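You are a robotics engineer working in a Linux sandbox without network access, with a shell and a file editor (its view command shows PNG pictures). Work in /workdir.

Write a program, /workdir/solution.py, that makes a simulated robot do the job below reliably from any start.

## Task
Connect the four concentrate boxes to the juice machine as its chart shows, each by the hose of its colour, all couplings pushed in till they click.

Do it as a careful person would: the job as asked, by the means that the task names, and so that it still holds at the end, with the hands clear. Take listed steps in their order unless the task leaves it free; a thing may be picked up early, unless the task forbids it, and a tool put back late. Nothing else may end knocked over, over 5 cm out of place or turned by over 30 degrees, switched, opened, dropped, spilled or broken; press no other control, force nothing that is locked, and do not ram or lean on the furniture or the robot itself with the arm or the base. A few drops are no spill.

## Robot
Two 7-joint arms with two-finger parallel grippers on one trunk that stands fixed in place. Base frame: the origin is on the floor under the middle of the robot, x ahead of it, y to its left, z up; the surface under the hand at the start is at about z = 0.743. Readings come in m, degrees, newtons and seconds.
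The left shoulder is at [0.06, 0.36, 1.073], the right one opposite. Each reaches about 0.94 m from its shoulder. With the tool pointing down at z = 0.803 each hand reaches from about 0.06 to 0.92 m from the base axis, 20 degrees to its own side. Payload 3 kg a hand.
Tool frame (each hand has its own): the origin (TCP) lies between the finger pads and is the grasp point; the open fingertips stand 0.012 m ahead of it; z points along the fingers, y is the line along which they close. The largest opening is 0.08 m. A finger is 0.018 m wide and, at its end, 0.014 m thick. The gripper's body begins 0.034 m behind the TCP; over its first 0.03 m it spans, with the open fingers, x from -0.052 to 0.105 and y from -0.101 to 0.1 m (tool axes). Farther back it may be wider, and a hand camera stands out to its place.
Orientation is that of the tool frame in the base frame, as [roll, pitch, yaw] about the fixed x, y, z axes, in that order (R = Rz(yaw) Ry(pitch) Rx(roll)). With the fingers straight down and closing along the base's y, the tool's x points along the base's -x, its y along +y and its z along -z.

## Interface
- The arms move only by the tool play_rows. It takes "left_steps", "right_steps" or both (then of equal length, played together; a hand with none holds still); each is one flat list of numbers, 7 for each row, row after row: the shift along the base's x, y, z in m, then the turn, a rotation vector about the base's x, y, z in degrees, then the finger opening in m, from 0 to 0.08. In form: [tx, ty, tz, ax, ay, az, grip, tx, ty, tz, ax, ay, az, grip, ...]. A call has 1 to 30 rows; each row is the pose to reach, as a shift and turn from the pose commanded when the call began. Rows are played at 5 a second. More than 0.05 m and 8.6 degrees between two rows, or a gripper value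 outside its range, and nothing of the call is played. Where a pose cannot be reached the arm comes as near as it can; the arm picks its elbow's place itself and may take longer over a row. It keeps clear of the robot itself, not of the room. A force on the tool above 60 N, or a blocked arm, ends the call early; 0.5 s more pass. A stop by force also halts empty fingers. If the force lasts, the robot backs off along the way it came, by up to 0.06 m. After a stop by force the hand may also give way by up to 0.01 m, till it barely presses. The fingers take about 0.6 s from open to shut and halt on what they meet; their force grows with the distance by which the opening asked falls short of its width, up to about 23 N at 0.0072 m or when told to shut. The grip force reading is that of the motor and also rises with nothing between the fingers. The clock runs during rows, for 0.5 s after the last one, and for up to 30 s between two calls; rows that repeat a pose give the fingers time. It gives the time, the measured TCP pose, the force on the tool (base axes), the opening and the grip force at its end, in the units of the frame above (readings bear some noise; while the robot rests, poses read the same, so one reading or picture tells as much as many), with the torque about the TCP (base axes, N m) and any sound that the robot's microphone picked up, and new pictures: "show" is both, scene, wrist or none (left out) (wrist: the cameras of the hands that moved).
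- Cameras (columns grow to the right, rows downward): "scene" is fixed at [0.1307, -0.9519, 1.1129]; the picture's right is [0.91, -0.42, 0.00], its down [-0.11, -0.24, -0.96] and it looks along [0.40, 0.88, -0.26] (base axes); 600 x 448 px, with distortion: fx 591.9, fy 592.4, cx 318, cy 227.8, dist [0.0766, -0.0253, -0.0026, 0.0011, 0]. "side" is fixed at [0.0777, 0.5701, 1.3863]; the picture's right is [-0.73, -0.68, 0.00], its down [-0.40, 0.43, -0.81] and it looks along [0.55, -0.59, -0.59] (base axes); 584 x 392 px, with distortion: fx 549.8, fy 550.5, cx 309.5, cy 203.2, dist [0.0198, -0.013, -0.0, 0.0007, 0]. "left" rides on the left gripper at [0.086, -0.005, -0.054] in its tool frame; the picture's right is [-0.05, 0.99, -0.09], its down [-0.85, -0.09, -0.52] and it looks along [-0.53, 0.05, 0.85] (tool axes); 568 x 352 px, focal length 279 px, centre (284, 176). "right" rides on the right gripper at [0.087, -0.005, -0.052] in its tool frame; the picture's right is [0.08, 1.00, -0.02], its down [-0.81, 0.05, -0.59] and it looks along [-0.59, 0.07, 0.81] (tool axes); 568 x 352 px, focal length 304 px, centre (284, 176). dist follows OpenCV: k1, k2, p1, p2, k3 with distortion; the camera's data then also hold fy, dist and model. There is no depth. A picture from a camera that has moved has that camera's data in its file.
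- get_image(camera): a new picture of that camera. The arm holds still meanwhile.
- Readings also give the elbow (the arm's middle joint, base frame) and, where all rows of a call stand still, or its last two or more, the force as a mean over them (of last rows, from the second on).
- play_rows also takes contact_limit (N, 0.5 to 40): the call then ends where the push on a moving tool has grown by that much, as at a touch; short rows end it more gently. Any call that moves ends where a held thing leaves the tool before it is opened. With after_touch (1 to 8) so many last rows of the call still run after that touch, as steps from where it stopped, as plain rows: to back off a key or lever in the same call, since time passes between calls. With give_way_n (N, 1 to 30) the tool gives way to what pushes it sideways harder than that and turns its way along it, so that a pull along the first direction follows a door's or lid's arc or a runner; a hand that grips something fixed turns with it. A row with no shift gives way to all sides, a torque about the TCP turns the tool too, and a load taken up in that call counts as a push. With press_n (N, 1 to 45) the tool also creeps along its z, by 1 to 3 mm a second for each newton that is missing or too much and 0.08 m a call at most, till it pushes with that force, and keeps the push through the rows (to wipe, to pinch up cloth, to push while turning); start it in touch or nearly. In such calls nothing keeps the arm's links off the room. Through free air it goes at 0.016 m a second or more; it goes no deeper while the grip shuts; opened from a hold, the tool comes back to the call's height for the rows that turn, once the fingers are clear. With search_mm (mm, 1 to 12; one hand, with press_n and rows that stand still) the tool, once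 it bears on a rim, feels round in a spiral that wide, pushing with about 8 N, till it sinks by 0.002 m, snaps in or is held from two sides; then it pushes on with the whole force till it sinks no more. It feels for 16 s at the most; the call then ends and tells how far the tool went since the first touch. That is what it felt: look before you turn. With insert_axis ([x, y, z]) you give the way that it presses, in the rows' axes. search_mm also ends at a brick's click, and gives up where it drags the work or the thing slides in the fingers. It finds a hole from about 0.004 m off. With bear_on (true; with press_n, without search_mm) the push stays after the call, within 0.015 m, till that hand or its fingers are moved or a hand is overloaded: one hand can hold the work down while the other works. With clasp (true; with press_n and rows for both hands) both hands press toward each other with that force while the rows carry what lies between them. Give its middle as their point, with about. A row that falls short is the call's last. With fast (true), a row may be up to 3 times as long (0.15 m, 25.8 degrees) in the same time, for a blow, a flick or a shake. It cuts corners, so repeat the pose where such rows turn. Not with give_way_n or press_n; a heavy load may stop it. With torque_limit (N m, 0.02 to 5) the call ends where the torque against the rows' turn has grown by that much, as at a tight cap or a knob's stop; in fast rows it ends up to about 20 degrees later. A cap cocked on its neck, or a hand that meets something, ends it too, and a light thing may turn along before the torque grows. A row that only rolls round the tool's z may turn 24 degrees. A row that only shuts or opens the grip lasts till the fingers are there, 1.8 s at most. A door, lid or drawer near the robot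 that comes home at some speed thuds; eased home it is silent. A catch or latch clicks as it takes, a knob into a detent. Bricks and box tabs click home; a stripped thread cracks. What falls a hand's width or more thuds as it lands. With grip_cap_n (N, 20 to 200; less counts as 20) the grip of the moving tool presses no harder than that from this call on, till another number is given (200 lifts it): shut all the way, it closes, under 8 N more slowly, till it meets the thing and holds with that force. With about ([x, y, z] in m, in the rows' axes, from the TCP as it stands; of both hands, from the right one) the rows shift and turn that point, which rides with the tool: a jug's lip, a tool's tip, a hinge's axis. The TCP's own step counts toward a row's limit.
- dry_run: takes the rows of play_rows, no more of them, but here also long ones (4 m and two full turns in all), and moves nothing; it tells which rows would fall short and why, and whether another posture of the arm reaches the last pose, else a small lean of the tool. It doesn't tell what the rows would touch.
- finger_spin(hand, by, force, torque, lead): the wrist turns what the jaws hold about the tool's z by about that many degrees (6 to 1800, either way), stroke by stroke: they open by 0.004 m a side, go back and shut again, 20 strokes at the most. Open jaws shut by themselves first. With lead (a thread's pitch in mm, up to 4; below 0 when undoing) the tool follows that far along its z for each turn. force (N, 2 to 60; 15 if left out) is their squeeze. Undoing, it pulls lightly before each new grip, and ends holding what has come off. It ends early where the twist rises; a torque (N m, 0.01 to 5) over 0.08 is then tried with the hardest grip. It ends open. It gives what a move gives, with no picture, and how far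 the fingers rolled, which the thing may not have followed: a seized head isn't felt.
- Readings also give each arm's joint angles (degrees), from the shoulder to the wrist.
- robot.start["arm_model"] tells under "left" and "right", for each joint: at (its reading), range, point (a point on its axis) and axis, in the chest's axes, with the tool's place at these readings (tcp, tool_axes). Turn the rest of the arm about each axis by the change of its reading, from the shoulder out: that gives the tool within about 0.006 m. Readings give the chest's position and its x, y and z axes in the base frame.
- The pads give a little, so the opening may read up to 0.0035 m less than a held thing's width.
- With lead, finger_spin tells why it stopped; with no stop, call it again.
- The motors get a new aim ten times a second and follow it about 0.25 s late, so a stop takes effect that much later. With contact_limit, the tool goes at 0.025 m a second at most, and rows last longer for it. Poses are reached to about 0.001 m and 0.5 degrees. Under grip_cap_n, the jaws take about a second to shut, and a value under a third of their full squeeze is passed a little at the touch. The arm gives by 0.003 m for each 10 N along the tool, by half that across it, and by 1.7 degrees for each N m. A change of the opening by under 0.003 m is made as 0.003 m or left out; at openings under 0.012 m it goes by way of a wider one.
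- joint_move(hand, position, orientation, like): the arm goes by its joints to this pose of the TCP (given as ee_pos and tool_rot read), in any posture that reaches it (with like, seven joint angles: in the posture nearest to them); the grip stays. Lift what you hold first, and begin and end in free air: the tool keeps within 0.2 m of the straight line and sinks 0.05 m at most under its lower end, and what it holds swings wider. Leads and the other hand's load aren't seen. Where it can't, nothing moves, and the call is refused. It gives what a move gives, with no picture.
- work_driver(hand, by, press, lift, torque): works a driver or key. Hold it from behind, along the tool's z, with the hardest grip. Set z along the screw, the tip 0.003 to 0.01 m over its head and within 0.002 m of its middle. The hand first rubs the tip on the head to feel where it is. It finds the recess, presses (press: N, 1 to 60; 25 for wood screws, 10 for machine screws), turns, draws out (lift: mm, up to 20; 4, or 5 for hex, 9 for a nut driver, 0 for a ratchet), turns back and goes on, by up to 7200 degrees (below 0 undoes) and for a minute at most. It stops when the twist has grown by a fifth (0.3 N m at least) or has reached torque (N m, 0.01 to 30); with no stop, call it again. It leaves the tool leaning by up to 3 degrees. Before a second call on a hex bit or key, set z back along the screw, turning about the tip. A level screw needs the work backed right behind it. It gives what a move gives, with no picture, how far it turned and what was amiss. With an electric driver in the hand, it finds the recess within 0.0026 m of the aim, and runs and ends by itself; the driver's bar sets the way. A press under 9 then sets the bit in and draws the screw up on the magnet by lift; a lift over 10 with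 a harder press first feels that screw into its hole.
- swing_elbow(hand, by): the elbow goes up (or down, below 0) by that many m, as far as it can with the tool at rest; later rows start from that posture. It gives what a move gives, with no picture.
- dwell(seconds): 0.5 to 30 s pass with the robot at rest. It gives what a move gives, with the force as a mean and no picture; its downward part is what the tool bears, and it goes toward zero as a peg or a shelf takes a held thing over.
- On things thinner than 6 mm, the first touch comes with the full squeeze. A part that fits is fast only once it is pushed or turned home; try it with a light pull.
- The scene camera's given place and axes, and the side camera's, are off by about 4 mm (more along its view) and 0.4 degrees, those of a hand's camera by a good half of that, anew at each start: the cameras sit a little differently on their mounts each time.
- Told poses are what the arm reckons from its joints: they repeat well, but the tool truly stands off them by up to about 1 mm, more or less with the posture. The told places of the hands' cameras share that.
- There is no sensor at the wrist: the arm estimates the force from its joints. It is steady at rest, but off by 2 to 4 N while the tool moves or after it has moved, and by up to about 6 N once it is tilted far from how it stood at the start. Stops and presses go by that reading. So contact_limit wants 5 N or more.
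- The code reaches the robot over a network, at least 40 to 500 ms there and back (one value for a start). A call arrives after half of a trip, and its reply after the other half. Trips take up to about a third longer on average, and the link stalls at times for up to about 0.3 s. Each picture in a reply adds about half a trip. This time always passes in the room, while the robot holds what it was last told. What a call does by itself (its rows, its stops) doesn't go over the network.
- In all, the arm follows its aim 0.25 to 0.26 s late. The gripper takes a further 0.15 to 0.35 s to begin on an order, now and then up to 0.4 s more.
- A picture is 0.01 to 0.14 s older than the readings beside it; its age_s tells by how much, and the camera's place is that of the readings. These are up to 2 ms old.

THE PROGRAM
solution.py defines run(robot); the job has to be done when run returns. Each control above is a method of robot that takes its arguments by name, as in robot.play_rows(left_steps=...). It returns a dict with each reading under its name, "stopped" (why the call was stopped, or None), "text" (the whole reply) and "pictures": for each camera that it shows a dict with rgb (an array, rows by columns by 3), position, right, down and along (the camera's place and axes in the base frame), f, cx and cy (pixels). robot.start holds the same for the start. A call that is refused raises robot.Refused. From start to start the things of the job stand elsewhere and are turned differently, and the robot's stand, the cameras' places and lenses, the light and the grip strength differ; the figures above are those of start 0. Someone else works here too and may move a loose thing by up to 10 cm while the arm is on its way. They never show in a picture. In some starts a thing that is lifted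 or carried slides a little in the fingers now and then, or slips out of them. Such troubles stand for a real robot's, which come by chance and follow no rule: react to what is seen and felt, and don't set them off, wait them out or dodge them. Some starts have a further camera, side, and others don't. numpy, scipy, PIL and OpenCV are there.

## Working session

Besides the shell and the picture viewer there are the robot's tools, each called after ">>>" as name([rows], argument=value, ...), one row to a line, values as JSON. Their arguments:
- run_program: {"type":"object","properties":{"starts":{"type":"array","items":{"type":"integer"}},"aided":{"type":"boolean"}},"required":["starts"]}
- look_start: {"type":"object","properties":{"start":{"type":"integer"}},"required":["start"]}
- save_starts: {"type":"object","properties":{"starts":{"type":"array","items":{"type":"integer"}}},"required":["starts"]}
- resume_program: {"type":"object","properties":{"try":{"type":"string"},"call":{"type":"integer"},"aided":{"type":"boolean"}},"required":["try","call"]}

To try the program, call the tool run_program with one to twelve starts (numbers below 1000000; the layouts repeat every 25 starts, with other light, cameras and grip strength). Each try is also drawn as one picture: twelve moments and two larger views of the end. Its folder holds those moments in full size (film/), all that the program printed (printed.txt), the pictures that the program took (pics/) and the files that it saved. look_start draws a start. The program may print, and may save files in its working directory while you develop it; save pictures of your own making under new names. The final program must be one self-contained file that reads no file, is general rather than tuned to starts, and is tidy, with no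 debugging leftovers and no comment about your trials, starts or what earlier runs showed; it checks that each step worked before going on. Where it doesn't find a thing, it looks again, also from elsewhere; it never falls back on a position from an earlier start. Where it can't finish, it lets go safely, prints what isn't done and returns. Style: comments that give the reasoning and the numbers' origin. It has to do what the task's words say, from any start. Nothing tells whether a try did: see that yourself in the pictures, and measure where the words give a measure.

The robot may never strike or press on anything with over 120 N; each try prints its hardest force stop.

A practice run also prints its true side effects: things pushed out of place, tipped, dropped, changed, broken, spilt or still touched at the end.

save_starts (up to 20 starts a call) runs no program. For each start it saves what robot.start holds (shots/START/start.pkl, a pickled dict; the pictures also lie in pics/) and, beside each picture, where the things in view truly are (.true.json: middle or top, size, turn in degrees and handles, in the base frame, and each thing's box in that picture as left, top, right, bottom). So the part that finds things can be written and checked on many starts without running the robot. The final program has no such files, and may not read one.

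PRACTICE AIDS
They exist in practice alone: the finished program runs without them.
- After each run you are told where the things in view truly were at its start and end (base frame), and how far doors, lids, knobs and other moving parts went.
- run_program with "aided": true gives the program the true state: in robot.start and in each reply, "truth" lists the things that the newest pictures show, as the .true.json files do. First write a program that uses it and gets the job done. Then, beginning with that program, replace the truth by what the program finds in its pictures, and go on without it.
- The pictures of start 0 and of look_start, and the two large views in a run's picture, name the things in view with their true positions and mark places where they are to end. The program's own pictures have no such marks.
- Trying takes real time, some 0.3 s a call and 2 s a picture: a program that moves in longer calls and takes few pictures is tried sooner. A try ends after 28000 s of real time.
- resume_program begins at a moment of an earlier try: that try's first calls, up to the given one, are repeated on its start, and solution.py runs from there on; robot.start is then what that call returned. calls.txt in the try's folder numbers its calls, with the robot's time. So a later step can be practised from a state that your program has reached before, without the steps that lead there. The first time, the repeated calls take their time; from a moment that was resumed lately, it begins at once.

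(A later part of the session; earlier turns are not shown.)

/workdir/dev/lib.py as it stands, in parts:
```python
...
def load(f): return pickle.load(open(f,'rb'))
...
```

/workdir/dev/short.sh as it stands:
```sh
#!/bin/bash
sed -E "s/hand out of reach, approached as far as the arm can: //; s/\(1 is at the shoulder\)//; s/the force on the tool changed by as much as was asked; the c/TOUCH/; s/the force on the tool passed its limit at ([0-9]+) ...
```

View /workdir/runs/060_start810/film.png

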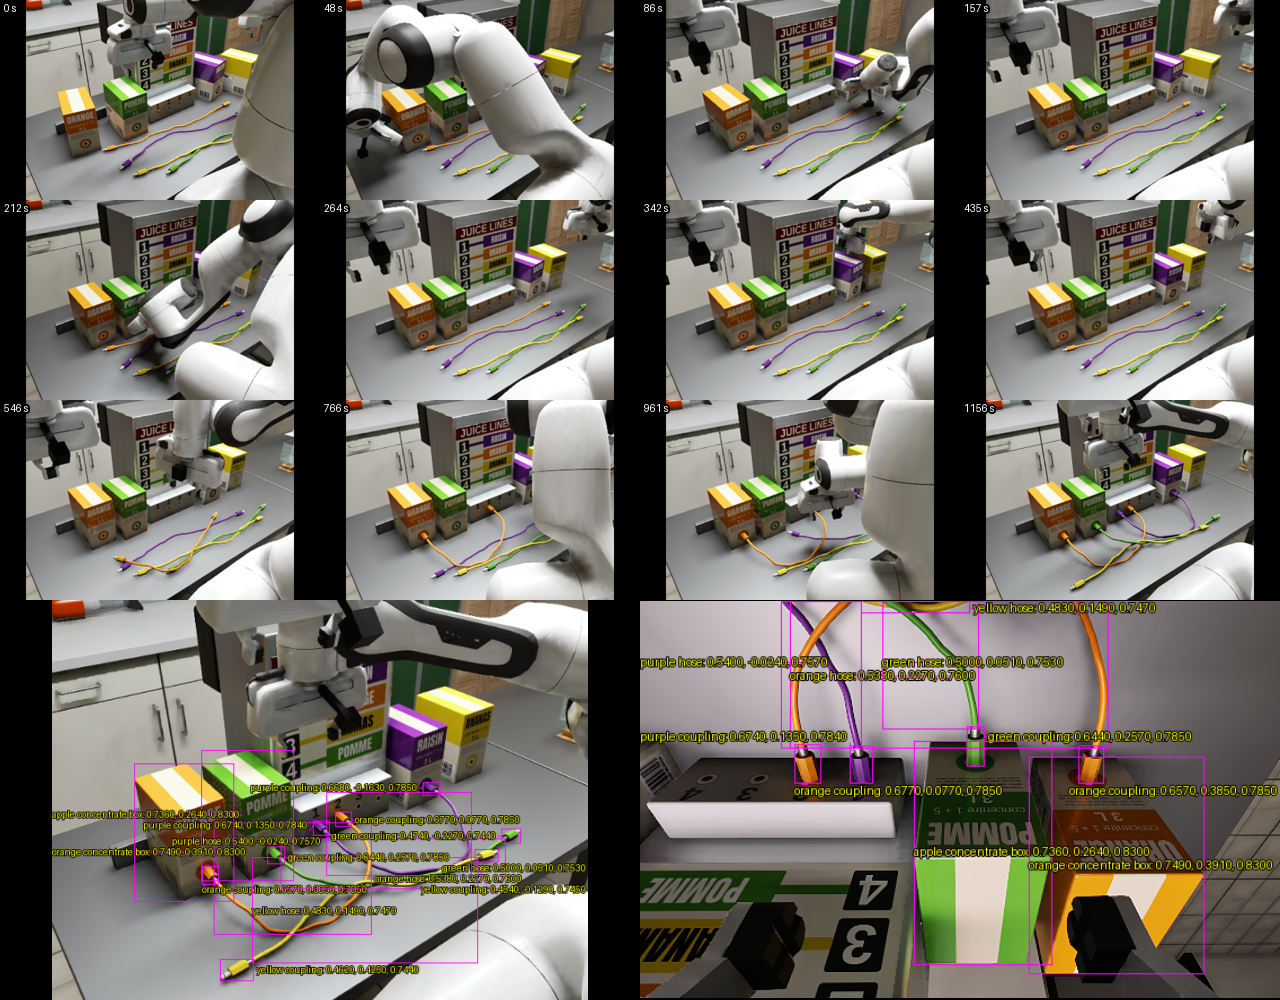

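```bash
cd /workdir && cat dev/seg.sh; dev/seg.sh runs/060_start810 264 302 230
```

```text
#!/bin/bash
# log lines of a try from one call to another
awk -v a=$2 -v b=$3 '{ if (match($1,/^c[0-9]+$/)) c=substr($1,2)+0; if (c>=a && c<=b) print }' runs/$1/log.txt | sed -E 's/ real [0-9:]+ picture//; s/ t[0-9]+\.[0-9] / /; s/([ [-])0\./\1./g' | dev/short.sh ${4:-200}awk: fatal: cannot open file `runs/runs/060_start810/log.txt' for reading: No such file or directory
```

```bash
cd /workdir && dev/seg.sh 060_start810 264 302 260
```

```text
 c264 l [-.2811 .2752 .4368] -0 -7 -0 F [.6,-1.1,-.2] g .0796 J -15 -6 86 20 
 c264 r [-.2811 -.2657 .4371] -0 -7 -0 F [-.2,-1.6,.3] g .0801 J 6 4 84 11 
 c265 p051_left
 c266 p052_right
 filled 1.00* .94* .00 .00 .00 .00 1.00* .93*
couplings yellow ['0.92 -.250 -.262 -90','0.83 -.212 .300 90','0.57 -.270 -.114 -90']
couplings green ['0.92 -.206 -.354 -75','0.91 -.250 .206 90','0.56 -.250 .084 -90']
NEXT green/box right (-.250 .194 .0205 h90 t30)
 c267 r [-.2497 .1647 .2502] 90 -0 0 F [-.3,.0,-.7] g .0801 J 25 -13 59 -29 
 c267 l [-.2627 .5189 .4649] -0 -0 -0 F [2.2,-1.3,-1.6] g .0796 J -35 -21 86 -4 
 c268 p053_right
closer green/box ['0.90 -.246 .210 90']
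 c269 r [-.1991 .2085 .2499] 1 0 0 F [-1.0,1.3,.1] g .0801 J 10 -6 67 54 
 c269 l [-.2628 .5187 .465 ] -0 0 0 F [2.0,-.3,-1.0] g .0796 J -35 -22 85 -4 
 c270 p054_right
socket .97 [((0.0005),(0.002))]
GRIP right (-.246 .198 .0205 h90 t30)
 c271 r [-.2464 .1685 .2503] 90 -0 -0 F [-.7,-.8,1.7] g .0343 J 25 -14 60 -29 
 c271 l [-.2632 .5186 .4652] 0 0 0 F [1.0,-.9,.2] g .0796 J -35 -22 85 -3 
 c272 r [-.2456 .1981 .0452] 90 30 0 F [.6,-2.5,2.2] g .0343 J 32 -15 6 -38 {cl11} 
 c273 r [-.2459 .1976 .0212] 90 30 -0 F [-.4,-1.2,4.7] g .0346 J 30 -15 4 -38 {cl7} 
 c274 r [-.2456 .1975 .0211] 90 30 -0 F [-.4,-.8,5.6] g .0172 J 30 -15 5 -38 ['IN 15 -12']
NOTE raised5
 c275 r [-.1211 .2106 .0923] 1 8 0 F [-1.0,-1.7,-1.5] g .0172 J -1 -5 52 50 {cl11} ['IN 14 -12']
 c276 r [-.0881 .211 .071 ] 1 30 -0 F [.7,-1.4,-.7] g .0172 J -16 -17 31 66 {cl11} ['IN 15 -12']
 c277 r [-.0867 .2112 .0627] 1 30 0 F [1.2,-1.5,-.5] g .0172 J -16 -17 31 66 {cl11} ['IN 14 -12']
 c278 r [-.0603 .2118 .062 ] 1 30 0 F [4.6,1.9,-2.5] g .0172 J -15 -16 34 63 {cl7} TOUCH ['IN 15 -12']
 c279 r [-.0551 .2092 .0613] 3 30 -3 F [-6.0,.5,.4] g .0174 J -15 -16 38 61 {pr18,se6} ['went: [.003,-.0028,-.0008]','IN 14 -12']
 depth [ .0168 -.0025 .0048] False slack .0061
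 c280 r [-.0529 .2103 .0615] 2 30 0 F [-4.1,3.2,-3.6] g .0174 J -14 -15 33 61 ['IN 14 -13']
 depth [ .0191 -.0013 .005 ] False slack .0056
 c281 r [-.0488 .2113 .0619] 1 30 0 F [-2.5,2.5,-.4] g .0172 J -15 -15 35 62 ['heard: snap','IN 11 -12']
 depth [ .0232 -.0004 .0054] True slack .0056
plug green/box CLICK
 c282 r [-.0487 .2104 .0617] 1 31 0 F [4.9,5.2,-1.0] g .0172 J -15 -15 35 62 ['IN 11 -12']
 c283 r [-.0488 .2104 .0616] 1 31 0 F [1.2,-.8,-.5] g .0343 J -15 -15 35 62 
 c284 r [-.0902 .2077 .0902] 1 30 -0 F [1.8,-1.3,-2.7] g .0343 J -17 -17 31 66 {cl11} 
 c285 r [-.0902 .2076 .0902] 1 30 -0 F [1.7,-1.3,-2.9] g .0343 J -17 -17 31 66 
 c286 r [-.1212 .2053 .3093] 1 0 0 F [-.2,-.5,.9] g .0343 J 0 0 92 46 {cl7} 
 c287 l [-.2661 .4781 .4603] 0 -1 0 F [1.2,-.1,-.6] g .0796 J -31 -20 86 0 MISS .205 ['right row 1 (row 1: joint 4 at its end ; short by .022 m and .0 degrees)']
 c287 r [-.1255 .1883 .3157] 1 -0 -0 F [-.2,-.9,-.1] g .0801 J 0 0 102 45 MISS .494 ['right row 1 (row 1: joint 4 at its end ; short by .022 m and .0 degrees)']
 untwist left [-31.3 -20. ]
 c288 l [-.2661 .4781 .4603] 0 -1 0 F [1.2,-.1,-.6] g .0796 J -31 -20 86 0 MISS .205 ['right row 1 (row 1: joint 4 at its end ; short by .022 m and .0 degrees)']
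 c289 p055_left
 c290 p056_right
 filled 1.00* .80* .00 .00 .00 1.00* 1.00* .00*
NOTE unseen {purple/box}
couplings yellow ['0.90 -.212 .384 90','0.57 -.174 .156 -90','0.52 -.216 .342 -90']
couplings purple ['0.54 -.122 .040 0','0.51 -.034 .044 -180','0.48 -.168 .038 45']
couplings green ['0.52 -.064 .176 0','0.51 -.206 .044 75','0.49 -.180 .096 -120']
 c291 l [-.2657 .4371 .463 ] 0 3 0 F [1.3,.3,.2] g .0796 J -26 -18 83 4 MISS .162 ['right row 1 (row 1: joint 4 at its end ; short by .04 m and 1.0 degrees)']
 c291 r [-.1264 .1871 .3172] 1 -0 -0 F [.7,-.2,-.4] g .0801 J 0 0 103 45 MISS .498 ['right row 1 (row 1: joint 4 at its end ; short by .04 m and 1.0 degrees)']
 untwist left [-26.7 -18.5]
 c292 l [-.2657 .4371 .463 ] 0 3 0 F [1.3,.3,.2] g .0796 J -26 -18 83 4 MISS .162 ['right row 1 (row 1: joint 4 at its end ; short by .04 m and 1.0 degrees)']
 c293 p057_left
 c294 p058_right
boxes .88 h141 .056 .212 1
 c295 l [-.2776 .4099 .487 ] 0 7 0 F [2.4,-.6,-.3] g .0796 J -22 -18 82 8 MISS .077 ['right row 1 (row 1: joint 4 at its end ; short by .041 m and 2.0 degrees)']
 c295 r [-.1262 .1863 .3184] 1 -0 -0 F [-.8,-2.1,.2] g .0801 J 0 0 103 45 MISS .464 ['right row 1 (row 1: joint 4 at its end ; short by .041 m and 2.0 degrees)']
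 untwist left [-22.8 -18.2]
 c296 l [-.302 .355 .5347] -0 17 -0 F [2.1,-.6,-1.4] g .0796 J 0 1 78 -1 
 c297 p059_left
 c298 p060_right
boxes .88 h141 .056 .212 1
 c299 l [-.2849 .3158 .5293] -0 17 -0 F [1.0,-1.0,.3] g .0796 J 4 3 76 2 MISS .133 ['right row 1 (row 1: joint 4 at its end ; short by .042 m and 1.0 degrees)']
 c299 r [-.1262 .1847 .32 ] 1 -1 -1 F [-.5,.7,.7] g .0801 J 0 0 103 45 MISS .574 ['right row 1 (row 1: joint 4 at its end ; short by .042 m and 1.0 degrees)']
 untwist left [4.7 3.1]
 c300 l [-.2849 .3158 .5293] -0 17 -0 F [1.0,-1.0,.3] g .0796 J 4 3 76 2 MISS .133 ['right row 1 (row 1: joint 4 at its end ; short by .042 m and 1.0 degrees)']
 c301 p061_left
 c302 p062_right
boxes .87 h141 .056 .212 1
```

```bash
cd /workdir && dev/seg.sh 060_start713 8 22 230; dev/seg.sh 060_start805 110 130 230; python - <<'EOF'
import pickle
d=pickle.load(open('runs/060_start810/p056_right.pkl','rb')); print(d['state']['right_joint angles']); print(d['state']['text'][-900:])
m=pickle.load(open('shots/0/start.pkl','rb'))['arm_model']['right']; print(m['range'],m['at'])
EOF
```

```text
 c8 p005_left
 c9 p006_right
boxes .92 h84 .069 .480 25 | .95 h131 .010 .232 1 | .96 h324 .021 -.223 -30 | .93 h103 .018 -.399 12
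plan green z8* n17 > .075 .233 1 ; orange z18 n18 > .015 .436 23 ; orange z8* n23 > .076 .467 -0
plan purple z17 n27 > .078 -.272 -1 ; yellow z17 n18 > .077 -.393 -1
 c10 l [-.1483 .2161 .2504] -17 -0 0 F [.1,-.1,-.3] g .0399 J 8 -3 58 10 
 c10 r [-.4085 -.4193 .4518] -0 0 0 F [-1.0,.0,.3] g .0801 J -15 -8 81 -21 
 c11 l [-.1086 .2041 .0802] -17 42 0 F [-.4,-.3,-.4] g .0399 J -21 -12 -19 28 {cl11} 
 c12 l [-.0826 .2053 .0814] -16 42 0 F [-14.1,.0,3.5] g .0396 J -19 -13 -17 28 MISS .004 {cl39} 
 c13 l [-.0761 .2041 .0829] -16 42 0 F [-2.6,-2.2,1.7] g .0396 J -19 -13 -15 29 {cl25} OVER60 
 c14 l [-.0634 .2047 .0835] -17 42 1 F [-5.4,-.9,3.2] g .0399 J -17 -14 -14 28 {cl36} OVER60 
 c15 l [-.0618 .2051 .0838] -16 42 0 F [-3.9,-.9,2.7] g .0399 J -17 -14 -14 28 {cl34} OVER60 
 c16 l [-.0492 .2062 .0843] -16 42 0 F [-4.5,.2,1.0] g .0399 J -15 -15 -12 28 {cl35} OVER60 
 c17 l [-.0464 .2052 .0836] -16 42 1 F [-5.5,-1.2,2.0] g .0399 J -15 -14 -13 28 {cl35} OVER60 
 c18 l [-.0422 .206 .084 ] -16 42 0 F [-5.3,.6,2.5] g .0399 J -14 -15 -12 27 {cl34} OVER60 
 c19 l [-.033 .2066 .0825] -16 42 0 F [-1.4,-.5,-.1] g .0399 J -13 -15 -11 27 {cl34} OVER60 
 c20 l [-.0332 .2054 .0831] -17 42 -0 F [-15.3,2.1,6.2] g .0396 J -12 -16 -11 26 MISS .006 {cl39} 
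 c21 l [-.0481 .2051 .0809] -17 42 -0 F [.6,-.5,1.3] g .0399 J -13 -16 -13 26 MISS .005 
 c22 l [-.1205 .2178 .3091] -17 -0 -0 F [.4,-.8,.6] g .0399 J 12 -5 68 9 {cl7} 
 c110 r [-.0635 -.4841 .0811] 34 42 -0 F [.2,2.0,-.7] g .0399 J -22 87 45 -125 {cl28} TOUCH 
 c111 r [-.0738 -.4763 .0815] 30 42 -0 F [-1.2,-10.7,-.6] g .0389 J -21 91 41 -125 MISS .007 {cl38} 
 c112 r [-.0713 -.4892 .0803] 30 42 -0 F [1.0,1.4,-.3] g .0399 J -22 90 42 -125 MISS .007 
 c113 r [-.1206 -.5101 .31 ] 30 -0 -0 F [.0,-.5,.7] g .0399 J -58 19 65 -66 {cl7} 
 c114 l [-.2624 .2759 .4745] 0 17 -0 F [-.5,-.3,.1] g .0799 J 11 -1 62 21 
 c114 r [-.262 -.2648 .4741] -0 17 0 F [.5,.1,-.7] g .0799 J -23 -19 66 16 
 c115 p021_left
 c116 p022_right
boxes .90 h80 .076 .407 0 | .88 h134 .052 .224 4 | .93 h328 .074 -.234 2 | .91 h99 -.004 -.393 -3
plan yellow z8* n22 > .074 -.436 1
 c117 r [-.1616 -.3436 .2499] -38 0 -0 F [.2,.6,.4] g .0399 J -34 1 50 29 
 c117 l [-.3727 .6535 .4526] -0 -0 -0 F [.8,1.1,1.6] g .0799 J -22 -12 82 -19 
 c118 r [-.1286 -.3689 .0804] -38 42 -0 F [-.3,1.9,-3.5] g .0399 J -41 14 -23 36 {cl11} 
 c119 r [-.1103 -.3734 .0796] -37 42 -0 F [-.9,2.3,-3.6] g .0399 J -40 12 -22 35 {cl36} TOUCH 
 c120 r [-.0996 -.3779 .0806] -36 42 -0 F [-.6,2.6,-3.8] g .0399 J -39 11 -22 35 {cl36} OVER60 
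 c121 r [-.0988 -.3778 .0811] -35 42 -0 F [-.6,2.7,-2.2] g .0399 J -38 10 -22 34 {cl35} OVER60 
 c122 r [-.0934 -.3808 .08 ] -35 42 0 F [-.5,1.8,-3.2] g .0399 J -37 9 -22 34 {cl36} OVER60 
 c123 r [-.0856 -.385 .0802] -34 42 -0 F [-2.5,2.1,-2.2] g .0399 J -37 9 -21 33 {cl36} OVER60 
 c124 r [-.0662 -.3953 .0823] -34 42 0 F [-22.1,16.1,1.8] g .0399 J -35 7 -19 33 MISS .010 {cl36} 
 c125 r [-.0623 -.3986 .0814] -34 42 0 F [-.2,2.7,-3.4] g .0399 J -35 7 -20 33 {cl13} TOUCH 
 c126 r [-.0557 -.4026 .0813] -33 42 0 F [-3.4,1.2,-2.1] g .0396 J -33 5 -20 32 {cl36} OVER60 
 c127 r [-.0501 -.4056 .0805] -34 42 0 F [-.6,.8,-3.3] g .0399 J -34 6 -18 32 {cl36} TOUCH 
 c128 r [-.0423 -.4096 .0805] -33 42 -0 F [-27.3,14.0,3.0] g .0396 J -33 5 -18 31 MISS .011 {cl37} 
 c129 r [-.054 -.4163 .0795] -34 42 -0 F [1.0,1.7,-3.4] g .0399 J -34 7 -19 32 MISS .010 
 c130 r [-.1201 -.393 .3095] -34 -0 0 F [.8,-.4,-.8] g .0399 J -17 2 60 20 {cl7} 
[49.8, 71.3, 0.1, 6.5, -0.1, 102.5, 45.6]
[180.0, -1.0, -176.1]
left_force: [1.2, -0.1, -0.6]
left_torque: [0.09, 0.12, -0.16]
left_finger_gap: 0.0796
left_grasp_force: 0.0
left_joint angles: [19.3, -41.0, -31.3, 131.6, -20.0, 86.4, 0.3]
left_elbow: [-0.0711, 0.4511, 1.358]
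right_ee_pos: [0.5573, 0.2287, 1.0507]
right_tool_rot: [-179.9, -0.2, -175.7]
right_force: [-0.2, -0.9, -0.1]
right_torque: [0.13, -0.13, 0.13]
right_finger_gap: 0.0801
right_grasp_force: 0.1
right_joint angles: [49.8, 71.3, 0.1, 6.5, -0.1, 102.5, 45.6]
right_elbow: [0.27, -0.111, 1.096]
right hand out of reach, approached as far as the arm can: row 1 (row 1: joint 4 at its end (1 is at the shoulder); short by 0.022 m and 0.0 degrees)
left joints allow a turn about the tool's z of: [250.0, -180.0]
right joints allow a turn about the tool's z of: [70.0, -250.0]
chest position: [-0.0, -0.0, 1.0731]
chest axes: [[1.0, 0.0, 0.0], [0.0, 1.0, 0.0], [0.0, 0.0, 1.0]]
[[-164.0, 164.0], [-99.0, 99.0], [-164.0, 164.0], [6.0, 174.0], [-164.0, 164.0], [-33.0, 179.0], [-209.0, 119.0]] [-3.93, -12.76, -0.45, 127.39, -0.12, 65.38, -4.35]
```

```bash
cd /workdir && dev/seg.sh 060_start713 274 287 200; dev/seg.sh 060_start713 307 316 200;  dev/seg.sh 060_start713 401 410 200; dev/seg.sh 060_start713 433 441 200; dev/seg.sh 060_start824 195 203 200; dev/seg.sh 060_start810 211 236 200
```

```text
 c274 r [-.2608 .0144 .0455] 99 30 -0 F [-2.2,-.2,1.6] g .0336 J 43 16 18 -101 {cl11} 
 c275 r [-.2599 .0141 .0205] 99 30 -0 F [-2.5,.8,2.0] g .0336 J 40 15 15 -102 {cl7} 
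 c276 r [-.2599 .0139 .0203] 99 30 -0 F [-2.4,.9,1.9] g .018 J 40 15 15 -102 ['IN 10 -12']
NOTE raised4
 c277 r [-.1031 -.0306 .0996] -0 0 0 F [-2.3,.3,-.1] g .018 J -3 3 44 15 {cl11} ['IN 10 -12']
 c278 r [-.0588 -.0305 .0715] 0 30 0 F [-1.3,-1.1,.8] g .018 J -15 -1 1 23 {cl11} ['IN 10 -11']
 c279 r [-.0582 -.0302 .062 ] 0 30 -0 F [-1.0,-1.2,.4] g .018 J -16 -1 1 24 {cl11} ['IN 10 -12']
 c280 r [-.0381 -.0304 .0614] -0 30 0 F [-2.9,-1.2,.2] g .018 J -14 -1 3 23 {cl7} TOUCH ['IN 10 -12']
 c281 r [-.0381 -.031 .0669] -0 29 0 F [-8.4,1.8,-1.9] g .018 J -14 -1 4 22 {pr18,se6} ['went: [.0001,-.0008,.0059]','IN 10 -11']
 depth [ .0049 -.0007 .0104] False slack .0000
 c282 r [-.0381 -.0305 .0618] 0 30 -0 F [-12.5,.0,.5] g .018 J -15 -1 3 23 ['IN 11 -11']
 depth [ .0049 -.0002 .0053] False slack .0048
 c283 r [-.0381 -.0322 .0682] 0 30 0 F [-8.0,1.3,-1.4] g .018 J -15 -1 3 22 {pr18,se6} ['went: [.0001,-.0016,.0061]','IN 10 -12']
 depth [ .0049 -.0019 .0117] False slack .0000
 c284 r [-.0383 -.0318 .0616] 0 30 -0 F [-12.0,.9,-.9] g .018 J -14 0 3 22 ['IN 10 -11']
 depth [ .0047 -.0015 .0051] False slack .0048
 c285 p051_right
 c286 r [-.0378 -.0337 .0634] 0 30 -0 F [-1.4,-.4,-.6] g .018 J -14 0 2 22 MISS .005 ['IN 9 -12']
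 c287 r [-.0574 -.0337 .0632] 0 30 -0 F [1.2,-1.1,-.2] g .018 J -15 0 0 23 ['IN 9 -12']
plug yellow/machine NONE
 c307 r [-.1703 .0064 .0197] 84 30 -0 F [-2.4,.1,4.0] g .0345 J 36 10 15 -87 {cl7} 
 c308 r [-.1702 .0065 .0204] 84 30 -0 F [-2.5,1.5,5.1] g .018 J 36 10 15 -87 ['IN 9 -11']
NOTE raised4
 c309 r [-.0812 -.0306 .0852] -0 15 0 F [-2.1,-.6,.3] g .018 J -6 -1 22 19 {cl11} ['IN 9 -11']
 c310 r [-.0584 -.0305 .0708] 0 30 -0 F [-1.7,.1,-.6] g .018 J -15 -4 1 26 {cl11} ['IN 9 -10']
 c311 r [-.0585 -.0303 .0589] 0 30 -0 F [-1.2,-.3,.1] g .018 J -15 -4 1 26 {cl11} ['IN 9 -11']
 c312 r [-.0383 -.0303 .058 ] -0 30 -0 F [-.8,-1.8,-.3] g .018 J -14 -3 3 25 {cl7} TOUCH ['IN 9 -10']
 c313 r [-.0384 -.0316 .0637] -0 30 0 F [-7.9,1.5,-1.5] g .018 J -14 -3 3 25 {pr18,se6} ['went: [.0001,-.0014,.0059]','IN 9 -11']
 depth [ .0046 -.0013 .0072] False slack .0000
 c314 r [-.0381 -.0317 .0622] 0 30 0 F [-15.3,-1.3,.7] g .018 J -13 -3 3 24 ['IN 9 -11']
 depth [ .0049 -.0014 .0057] False slack .0049
 c315 r [-.0381 -.0331 .0681] 0 30 0 F [-11.7,1.3,-1.1] g .018 J -13 -3 3 24 {pr18,se6} ['went: [.0001,-.0015,.0059]','IN 9 -11']
 depth [ .0049 -.0028 .0116] False slack .0000
 c316 r [-.0378 -.0339 .0623] 1 30 0 F [-9.8,-.8,-2.2] g .018 J -13 -3 2 23 ['IN 8 -11']
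 depth [ .0052 -.0036 .0058] False slack .0049
 c401 r [-.2137 .0319 .02 ] 111 30 0 F [-2.2,.6,3.2] g .0342 J 11 40 37 -126 {cl7} 
 c402 r [-.2138 .0319 .0206] 111 30 0 F [-2.9,1.3,3.1] g .0177 J 11 39 37 -126 ['IN 14 -11']
NOTE raised5
 c403 r [-.1096 -.0272 .1002] 8 0 -0 F [-2.7,.6,-.8] g .0177 J -28 25 46 -5 {cl11} ['IN 15 -11']
 c404 r [-.0587 -.0298 .0715] 0 30 -0 F [-.9,-1.1,-.3] g .0177 J -23 33 4 -3 {cl11} ['IN 14 -11']
 c405 r [-.0583 -.0263 .0613] 0 30 -0 F [-.7,-.7,1.1] g .0177 J -22 33 3 -3 {cl11} ['IN 15 -11']
 c406 r [-.0425 -.0267 .0608] 0 30 -0 F [-1.5,-1.1,.3] g .0177 J -22 33 5 -2 {cl7} TOUCH ['IN 15 -10']
 c407 r [-.0424 -.0211 .0646] 0 30 -1 F [-8.5,-.9,-2.0] g .0171 J -25 31 7 0 {pr18,se6} ['went: [.0,.0053,.0033]','IN 14 -9']
 depth [.0006 .0092 .0081] False slack .0000
 c408 r [-.0423 -.0195 .063 ] -2 30 -0 F [-12.9,-1.4,-.4] g .0171 J -26 32 7 2 ['IN 14 -8']
 depth [.0007 .0108 .0065] False slack .0051
 c409 r [-.0419 -.0209 .069 ] -2 30 -0 F [-7.1,1.6,-.1] g .0171 J -25 31 6 3 {pr18,se6} ['went: [.0004,-.0015,.0058]','IN 15 -8']
 depth [.0011 .0094 .0125] False slack .0000
 c410 r [-.0411 -.0198 .0628] -3 30 0 F [-8.7,.5,-.9] g .0171 J -25 31 7 4 ['IN 14 -6']
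 depth [.0019 .0105 .0063] False slack .0051
 c433 r [-.1796 -.0079 .0209] 84 30 -0 F [-1.8,-.5,5.1] g .0336 J 17 49 22 -114 {cl7} 
 c434 r [-.1798 -.0079 .0213] 84 30 -0 F [-2.4,-.2,4.0] g .0174 J 17 49 22 -114 ['IN 13 -12']
NOTE raised5
 c435 r [-.0813 -.0307 .085 ] -0 15 0 F [-1.7,-.1,.5] g .0174 J -25 26 24 1 {cl11} ['IN 13 -11']
 c436 r [-.0593 -.0311 .0703] -0 30 0 F [-1.4,-.1,.8] g .0174 J -21 30 3 -1 {cl11} ['IN 14 -12']
 c437 r [-.0578 -.0345 .0628] -0 30 0 F [-.2,.1,1.7] g .0174 J -20 30 2 -1 {cl11} ['IN 14 -11']
 c438 r [-.037 -.0327 .0626] 0 30 -0 F [.0,2.0,.1] g .0174 J -21 29 5 0 {cl7} TOUCH ['IN 14 -11']
 c439 r [-.0303 -.0308 .062 ] -1 29 1 F [-2.5,-1.4,.6] g .0171 J -21 28 8 1 {pr18,se6} SANK; the comm ['went: [.006,.0018,-.0009]','IN 13 -11']
 depth [ .0127 -.0005 .0055] False slack .0000
 c440 r [-.0305 -.0314 .0613] -0 30 0 F [-9.3,-1.1,2.4] g .0171 J -20 28 5 0 ['IN 14 -11']
 depth [ .0125 -.0011 .0048] False slack .0058
 c441 r [-.0262 -.0307 .0596] 1 30 0 F [1.2,2.3,-4.1] g .0171 J -20 27 5 0 MISS .004 ['heard: snap','IN 14 -10']
 depth [ .0168 -.0003 .0031] True slack .0058
plug yellow/machine CLICK
 c195 r [-.1629 .1903 .0225] 67 30 -0 F [2.0,.5,1.1] g .0416 J 22 -5 -5 -32 {cl7} 
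 c196 r [-.1624 .1902 .0228] 67 30 -0 F [2.6,1.4,2.1] g .0172 J 22 -5 -4 -32 ['IN 11 -9']
NOTE raised7
 c197 r [-.0599 .0867 .0685] -0 30 -0 F [-.6,-1.0,-2.7] g .0169 J -26 -6 4 48 {cl11} ['IN 12 -9']
 c198 r [-.0581 .0874 .0647] 0 30 0 F [-.9,-1.6,-1.6] g .0169 J -26 -6 3 47 {cl11} ['IN 11 -9']
 c199 r [-.0409 .0877 .0644] 0 30 0 F [-1.6,1.6,-3.1] g .0169 J -24 -6 5 46 {cl7} TOUCH ['IN 12 -9']
 c200 r [-.0407 .0861 .07 ] 0 30 0 F [-8.3,1.9,-2.1] g .0169 J -24 -6 6 45 {pr18,se6} ['went: [.0001,-.0014,.0061]','IN 11 -9']
 depth [ .0023 -.0013 .0135] False slack .0000
 c201 r [-.0405 .0867 .0641] 0 31 -0 F [-14.0,.5,-.3] g .0169 J -25 -6 4 46 ['IN 11 -9']
 depth [ .0025 -.0006 .0076] False slack .0073
 c202 r [-.0404 .0854 .0703] 0 30 -0 F [-7.6,.9,-1.4] g .0169 J -25 -6 5 45 {pr18,se6} ['went: [.0001,-.0013,.006]','IN 11 -9']
 depth [ .0026 -.0019 .0138] False slack .0000
 c203 r [-.0395 .0847 .0641] 1 30 -0 F [-9.5,1.6,-5.6] g .0169 J -24 -6 5 45 ['IN 11 -8']
 depth [ .0035 -.0026 .0076] False slack .0073
 c211 l [-.1757 .2307 .0461] 69 30 0 F [1.4,-.9,-.1] g .0335 J -45 -20 19 118 {cl11} 
 c212 l [-.1767 .231 .0209] 69 30 0 F [1.9,.8,4.0] g .0335 J -46 0 15 105 {cl7} 
 c213 l [-.1771 .2314 .0209] 69 30 -0 F [.2,.0,4.7] g .0172 J -46 0 14 105 ['IN 14 -12']
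NOTE raised5
 c214 l [-.058 .0865 .0713] -0 30 0 F [1.5,-2.1,.0] g .0172 J -27 11 -7 26 {cl11} ['IN 15 -9']
 c215 l [-.0585 .0875 .0617] -0 30 0 F [1.3,-.2,1.0] g .0172 J -26 11 -7 26 {cl11} ['IN 16 -9']
 c216 l [-.0455 .0868 .0616] -0 30 0 F [.6,-.9,.1] g .0172 J -25 11 -6 26 {cl7} TOUCH ['IN 16 -9']
 c217 l [-.0446 .0888 .0673] 0 30 -0 F [-6.1,-.5,-2.1] g .0172 J -26 11 -6 26 {pr18,se6} ['went: [.0009,.0016,.0056]','IN 15 -6']
 depth [-.0016 .0015 .0108] False slack .0000
 c218 l [-.0421 .0885 .0628] -1 31 0 F [-6.1,-1.5,-1.7] g .0172 J -25 11 -7 25 ['IN 13 -4']
 depth [.0009 .0011 .0063] False slack .0054
 c219 l [-.0419 .0871 .0692] -1 30 -0 F [-4.7,1.3,-.2] g .0172 J -25 11 -6 25 {pr18,se6} ['went: [.0003,-.0014,.0062]','IN 14 -3']
 depth [ .0011 -.0002 .0127] False slack .0000
 c220 l [-.036 .0869 .0631] 0 30 -0 F [2.7,-1.2,-.8] g .0172 J -25 11 -6 25 ['IN 11 -1']
 depth [ .007 -.0004 .0066] False slack .0054
 c221 l [-.0319 .0865 .0628] -0 31 0 F [3.2,-1.6,.4] g .0174 J -26 12 -6 26 ['IN 9 0']
 depth [ .0111 -.0008 .0063] False slack .0054
 c222 l [-.0263 .0863 .063 ] 0 30 -0 F [3.6,-1.4,.2] g .0174 J -24 11 -5 25 ['IN 8 0']
 depth [ .0167 -.001 .0065] False slack .0054
 c223 l [-.0213 .0857 .0629] 0 31 0 F [2.8,-.6,-.1] g .0177 J -25 12 -5 25 ['IN 7 1']
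 depth [ .0217 -.0016 .0064] False slack .0054
 c224 l [-.019 .0845 .0641] 1 31 0 F [-4.3,-3.1,1.8] g .0177 J -26 12 -4 26 ['IN 6 1']
 depth [ .024 -.0028 .0076] False slack .0054
 c225 p043_left
NOTE regrip
 c226 l [-.0192 .0844 .0641] 1 31 0 F [-2.7,-2.3,1.8] g .0177 J -26 12 -4 26 ['IN 6 1']
 c227 l [-.0192 .0844 .0642] 1 31 0 F [2.1,-1.5,-.7] g .0257 J -26 12 -4 26 
 c228 l [-.0668 .085 .0554] -1 29 -0 F [3.3,-1.5,-.6] g .0257 J -25 12 -8 25 {cl11} 
 c229 l [-.0666 .0852 .0557] -1 29 -0 F [3.3,-1.2,-1.4] g .0117 J -25 12 -8 25 
 c230 l [-.0413 .0847 .0559] -1 29 -0 F [.6,-1.7,-1.0] g .0117 J -24 11 -6 24 {cl7} 
 c231 l [-.0412 .0848 .0561] -1 29 -0 F [.7,-1.6,-1.0] g .0 J -24 11 -6 24 
 c232 p044_left
 c233 p045_left
 c234 l [-.0412 .0848 .0561] -1 29 -0 F [.8,-1.6,-1.0] g .0 J -24 11 -6 24 
 c235 l [-.0577 .0847 .056 ] -1 29 -0 F [4.0,-1.9,-.9] g .0 J -25 12 -7 25 
plug purple/machine NONE
 c236 l [-.0582 .0852 .0557] -1 29 -0 F [3.3,-1.1,-1.4] g .0341 J -24 12 -8 25 
```

```bash
cd /workdir && dev/seg.sh 060_start803 115 126 200; dev/seg.sh 060_start803 139 143 200; dev/seg.sh 060_start803 158 162 200; dev/seg.sh 060_start824 175 180 200; dev/seg.sh 060_start711 147 154 200; dev/seg.sh 060_start711 166 171 200;  dev/seg.sh 060_start711 210 222 200
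```

```text
 c115 p024_right
 filled .00 .00 .00 .00 1.00* .45* .00 .00
couplings purple ['0.90 -.172 -.394 -90','0.75 -.212 .168 90','0.58 -.198 .092 -75']
couplings orange ['0.93 -.170 -.248 -90','0.87 -.120 .314 90','0.57 -.182 -.060 90']
couplings yellow ['0.92 -.156 -.202 -90','0.85 -.112 .356 105','0.56 -.100 .234 -90']
NEXT yellow/box right (-.156 -.190 .0205 h-90 t30)
 c116 r [-.1559 -.1603 .2504] -90 -0 -0 F [-.1,.1,1.2] g .0801 J 18 0 49 98 
 c116 l [-.2862 .6604 .4599] 0 -0 -0 F [.9,.3,1.0] g .0801 J -27 -15 84 -10 
 c117 p025_right
closer yellow/box ['0.91 -.155 -.201 -93']
 c118 r [-.1794 -.4379 .2498] 3 -0 0 F [.1,.5,.0] g .0801 J 0 0 49 -25 
 c118 l [-.2858 .6605 .4587] -0 -0 0 F [1.2,.5,.9] g .0801 J -27 -16 83 -10 
 c119 p026_right
socket .95 [((0.0),(-.0035))]
GRIP right (-.154 -.189 .0205 h-93 t30)
 c120 r [-.1525 -.1581 .2499] -93 -0 0 F [.2,.3,-.7] g .0339 J 16 0 49 101 
 c120 l [-.2858 .6604 .4588] -0 0 -0 F [1.5,-.2,-.6] g .0801 J -27 -15 83 -10 
 c121 r [-.1546 -.1897 .0458] -93 30 0 F [1.8,.5,1.2] g .0339 J -38 -10 33 118 {cl11} 
 c122 r [-.1546 -.1891 .0206] -93 30 -0 F [.7,1.0,.9] g .0339 J -45 8 31 107 {cl7} 
 c123 r [-.1541 -.1887 .0205] -93 30 -0 F [.8,-.3,3.9] g .0206 J -45 8 31 107 ['IN 13 -11']
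take failed
 c124 r [-.1541 -.1887 .0204] -93 30 -0 F [.5,-.1,1.9] g .0339 J -45 8 31 107 
 c125 r [-.1887 -.1585 .1298] -93 0 0 F [-.2,.2,-.4] g .0339 J -40 17 31 89 {cl11} 
 c126 r [-.1873 -.1593 .1303] -93 0 0 F [2.3,.2,.2] g .0801 J -40 17 31 89 {cl11} 
 c139 r [-.1609 -.1602 .2505] -73 0 0 F [.5,-.5,1.3] g .042 J 14 0 48 80 
 c139 l [-.2859 .661 .4589] -0 -0 -0 F [.6,-.7,.5] g .0801 J -26 -14 83 -12 
 c140 r [-.152 -.1891 .0453] -73 30 -0 F [.0,1.1,2.4] g .042 J -34 -32 23 118 {cl11} 
 c141 r [-.1522 -.1897 .0209] -73 30 -0 F [.6,.2,1.1] g .042 J -40 -14 17 106 {cl7} 
 c142 r [-.1522 -.1897 .0209] -73 30 -0 F [.2,.6,1.2] g .0203 J -40 -14 17 106 ['IN 16 -12']
take failed
 c143 r [-.1522 -.1897 .0209] -73 30 -0 F [.0,.6,1.2] g .0423 J -40 -14 17 106 
 c158 r [-.1445 -.1634 .2497] -94 0 0 F [.6,.8,1.6] g .0381 J 7 0 49 101 
 c158 l [-.2862 .6607 .4591] 0 0 0 F [1.7,1.3,.4] g .0801 J -25 -14 82 -12 
 c159 r [-.1456 -.1944 .0452] -94 30 0 F [.6,.9,-.2] g .0381 J -38 -9 34 118 {cl11} 
 c160 r [-.1462 -.1943 .0208] -94 30 -0 F [1.3,1.5,1.6] g .0381 J -44 8 32 107 {cl7} 
 c161 r [-.1463 -.1944 .0208] -94 30 -0 F [.9,1.3,1.0] g .0203 J -44 8 32 107 ['IN 13 -11']
take failed
 c162 r [-.1462 -.1944 .0208] -94 30 -0 F [1.3,1.6,1.6] g .0381 J -44 8 32 107 
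 c175 p032_right
closer purple/machine ['0.77 -.158 .205 90']
GRIP right (-.158 .193 .0205 h90 t30)
 c176 r [-.1578 .1629 .2501] 90 -0 0 F [-2.3,.3,-1.9] g .0341 J 13 -6 58 -45 
 c176 l [-.2805 .6295 .4669] 0 -0 -0 F [.3,-.8,1.2] g .0796 J -44 -31 92 4 
 c177 r [-.1578 .1938 .0451] 90 30 0 F [.6,-.5,-1.7] g .0341 J 33 6 11 -68 {cl11} 
 c178 r [-.1563 .1921 .0264] 90 30 -1 F [1.7,1.6,1.4] g .0343 J 32 5 9 -68 {cl7} TOUCH 
 c179 r [-.1568 .193 .0251] 90 30 -0 F [3.6,-.3,6.8] g .0346 J 31 5 9 -68 MISS .005 {cl7} 
take failed
 c180 r [-.1568 .1929 .0251] 90 30 -1 F [3.4,-.3,6.8] g .0346 J 31 5 9 -68 
 c147 p028_right
 filled .96* .84* .00 .00 .00 .00 .00 .88*
couplings yellow ['0.95 -.272 .334 105','0.85 -.192 -.226 -75','0.74 .054 .002 -180']
couplings purple ['0.63 -.208 .152 90','0.56 -.202 .192 90','0.52 -.218 .062 90']
couplings green ['0.91 -.250 .140 60','0.83 -.262 -.378 -60','0.53 -.332 -.052 90']
 hold 6.16 + 14.13 at 28 skew 0 of 52
 hold 6.25 + 1.53 at 0 skew 0 of 52
 hold 6.25 + 1.24 at 0 skew 0 of 52
NEXT purple/machine right (-.208 .152 .0202 h90 t5) -> (-.148 .152 .0202 h48 t5)
 c148 r [-.2075 .1461 .25 ] 90 -0 -0 F [-.1,.0,-1.4] g .0799 J 4 -2 64 -45 
 c148 l [-.3926 .5735 .4539] -0 0 -0 F [-1.5,-.4,-.1] g .0799 J -18 -9 81 -19 
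 c149 p029_right
closer purple/machine ['0.56 -.208 .152 90']
 hold 6.15 + 14.11 at 28 skew 0 of 52
 hold 6.25 + 1.53 at 0 skew 0 of 52
 hold 6.25 + 1.24 at 0 skew 0 of 52
GRIP right (-.208 .152 .0202 h90 t5) -> (-.148 .152 .0202 h48 t5)
 c150 r [-.2081 .1469 .2492] 90 -0 0 F [-1.6,1.2,-1.8] g .034 J 5 -3 64 -45 
 c150 l [-.3911 .5737 .4538] -0 -0 0 F [-2.5,-.1,-.4] g .0799 J -18 -9 82 -19 
 c151 r [-.2081 .1522 .0457] 90 5 -0 F [-.6,1.1,.1] g .034 J 5 -1 40 -47 {cl11} 
 c152 r [-.2074 .152 .0293] 90 5 0 F [1.6,-.6,-1.3] g .034 J 6 -1 38 -48 {cl7} TOUCH 
 c153 r [-.2076 .1521 .0293] 90 5 0 F [-.4,.6,.1] g .034 J 6 -1 38 -48 {cl7} TOUCH 
take failed
 c154 r [-.2076 .152 .0293] 90 5 0 F [-.7,.5,-.6] g .034 J 6 -1 38 -48 
 c166 p034_left
closer purple/machine ['0.56 -.210 .152 90']
 hold 5.20 + 16.54 at 28 skew 0 of 40
 hold 5.70 + 3.09 at 6 skew 0 of 40
GRIP left (-.206 .090 .0132 h-91 t5) -> (-.281 .150 .0132 h-79 t5)
 c167 l [-.2057 .0953 .2504] -92 0 0 F [.6,1.1,1.6] g .0251 J 14 -4 53 -60 
 c167 r [-.3916 -.5269 .4536] -0 0 0 F [-.4,-.3,-.8] g .0799 J -26 -15 83 -14 
 c168 l [-.2066 .0902 .0377] -91 5 -0 F [-.7,1.3,1.8] g .0251 J 13 -7 26 -59 {cl11} 
 c169 l [-.2047 .0895 .0194] -92 5 0 F [-.3,.0,2.5] g .0251 J 12 -8 25 -58 {cl7} TOUCH 
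 c170 l [-.205 .0896 .0193] -92 5 0 F [.2,.6,2.6] g .0251 J 12 -8 25 -58 {cl7} TOUCH 
 c171 l [-.2049 .0898 .0195] -91 5 0 F [2.4,-1.8,2.3] g .0 J 12 -8 24 -58 
take failed
 c210 r [-.0505 .0886 .0537] -0 30 -0 F [.8,.8,-1.2] g .0257 J -21 -4 20 46 
 c211 r [-.0374 .089 .0542] -0 30 -0 F [-1.5,-.8,-2.2] g .0257 J -20 -4 22 45 {cl7} 
 c212 r [-.0375 .0883 .0542] -1 30 0 F [-1.9,-.6,-2.4] g .0172 J -20 -4 21 45 ['IN 19 -6']
plug purple/machine CLICK
 c213 r [-.0375 .0883 .0541] -1 30 0 F [6.6,3.1,-3.0] g .0172 J -20 -4 21 45 ['IN 19 -6']
 c214 r [-.0376 .0884 .0542] -1 30 0 F [-1.2,1.3,-2.7] g .0343 J -20 -4 21 45 
 c215 r [-.0799 .0887 .0836] -1 30 0 F [.5,-.8,-2.5] g .0343 J -23 -5 17 48 {cl11} 
 c216 r [-.0799 .0887 .0835] -0 30 -0 F [-.7,1.0,-2.1] g .0383 J -23 -5 18 48 
 c217 r [-.111 .0907 .1845] -1 -0 -0 F [.8,4.6,-4.0] g .038 J -7 5 64 32 {cl7} TOUCH 
NOTE hooked
 c218 r [-.1543 .0894 .1315] -1 0 0 F [1.0,1.4,-.5] g .0376 J -6 5 52 33 {cl11} 
 c219 r [-.1549 .0904 .1292] -21 -0 -0 F [-.4,-.1,.4] g .0799 J -9 7 53 52 {cl11} 
 c220 r [-.1544 .0903 .1293] -0 -0 -0 F [-.1,.0,-1.2] g .0799 J -5 4 53 34 {cl11} 
 c221 r [-.1547 .0902 .31 ] -0 -0 -0 F [-1.0,1.6,-1.1] g .0799 J -7 4 73 35 {cl9} 
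 c222 l [-.2812 .2765 .4373] -0 -7 -0 F [.9,1.9,.9] g .0799 J 11 4 85 10 
 c222 r [-.2809 -.2637 .4371] -0 -7 0 F [-1.2,.2,-.9] g .0799 J -19 -3 84 12 
```

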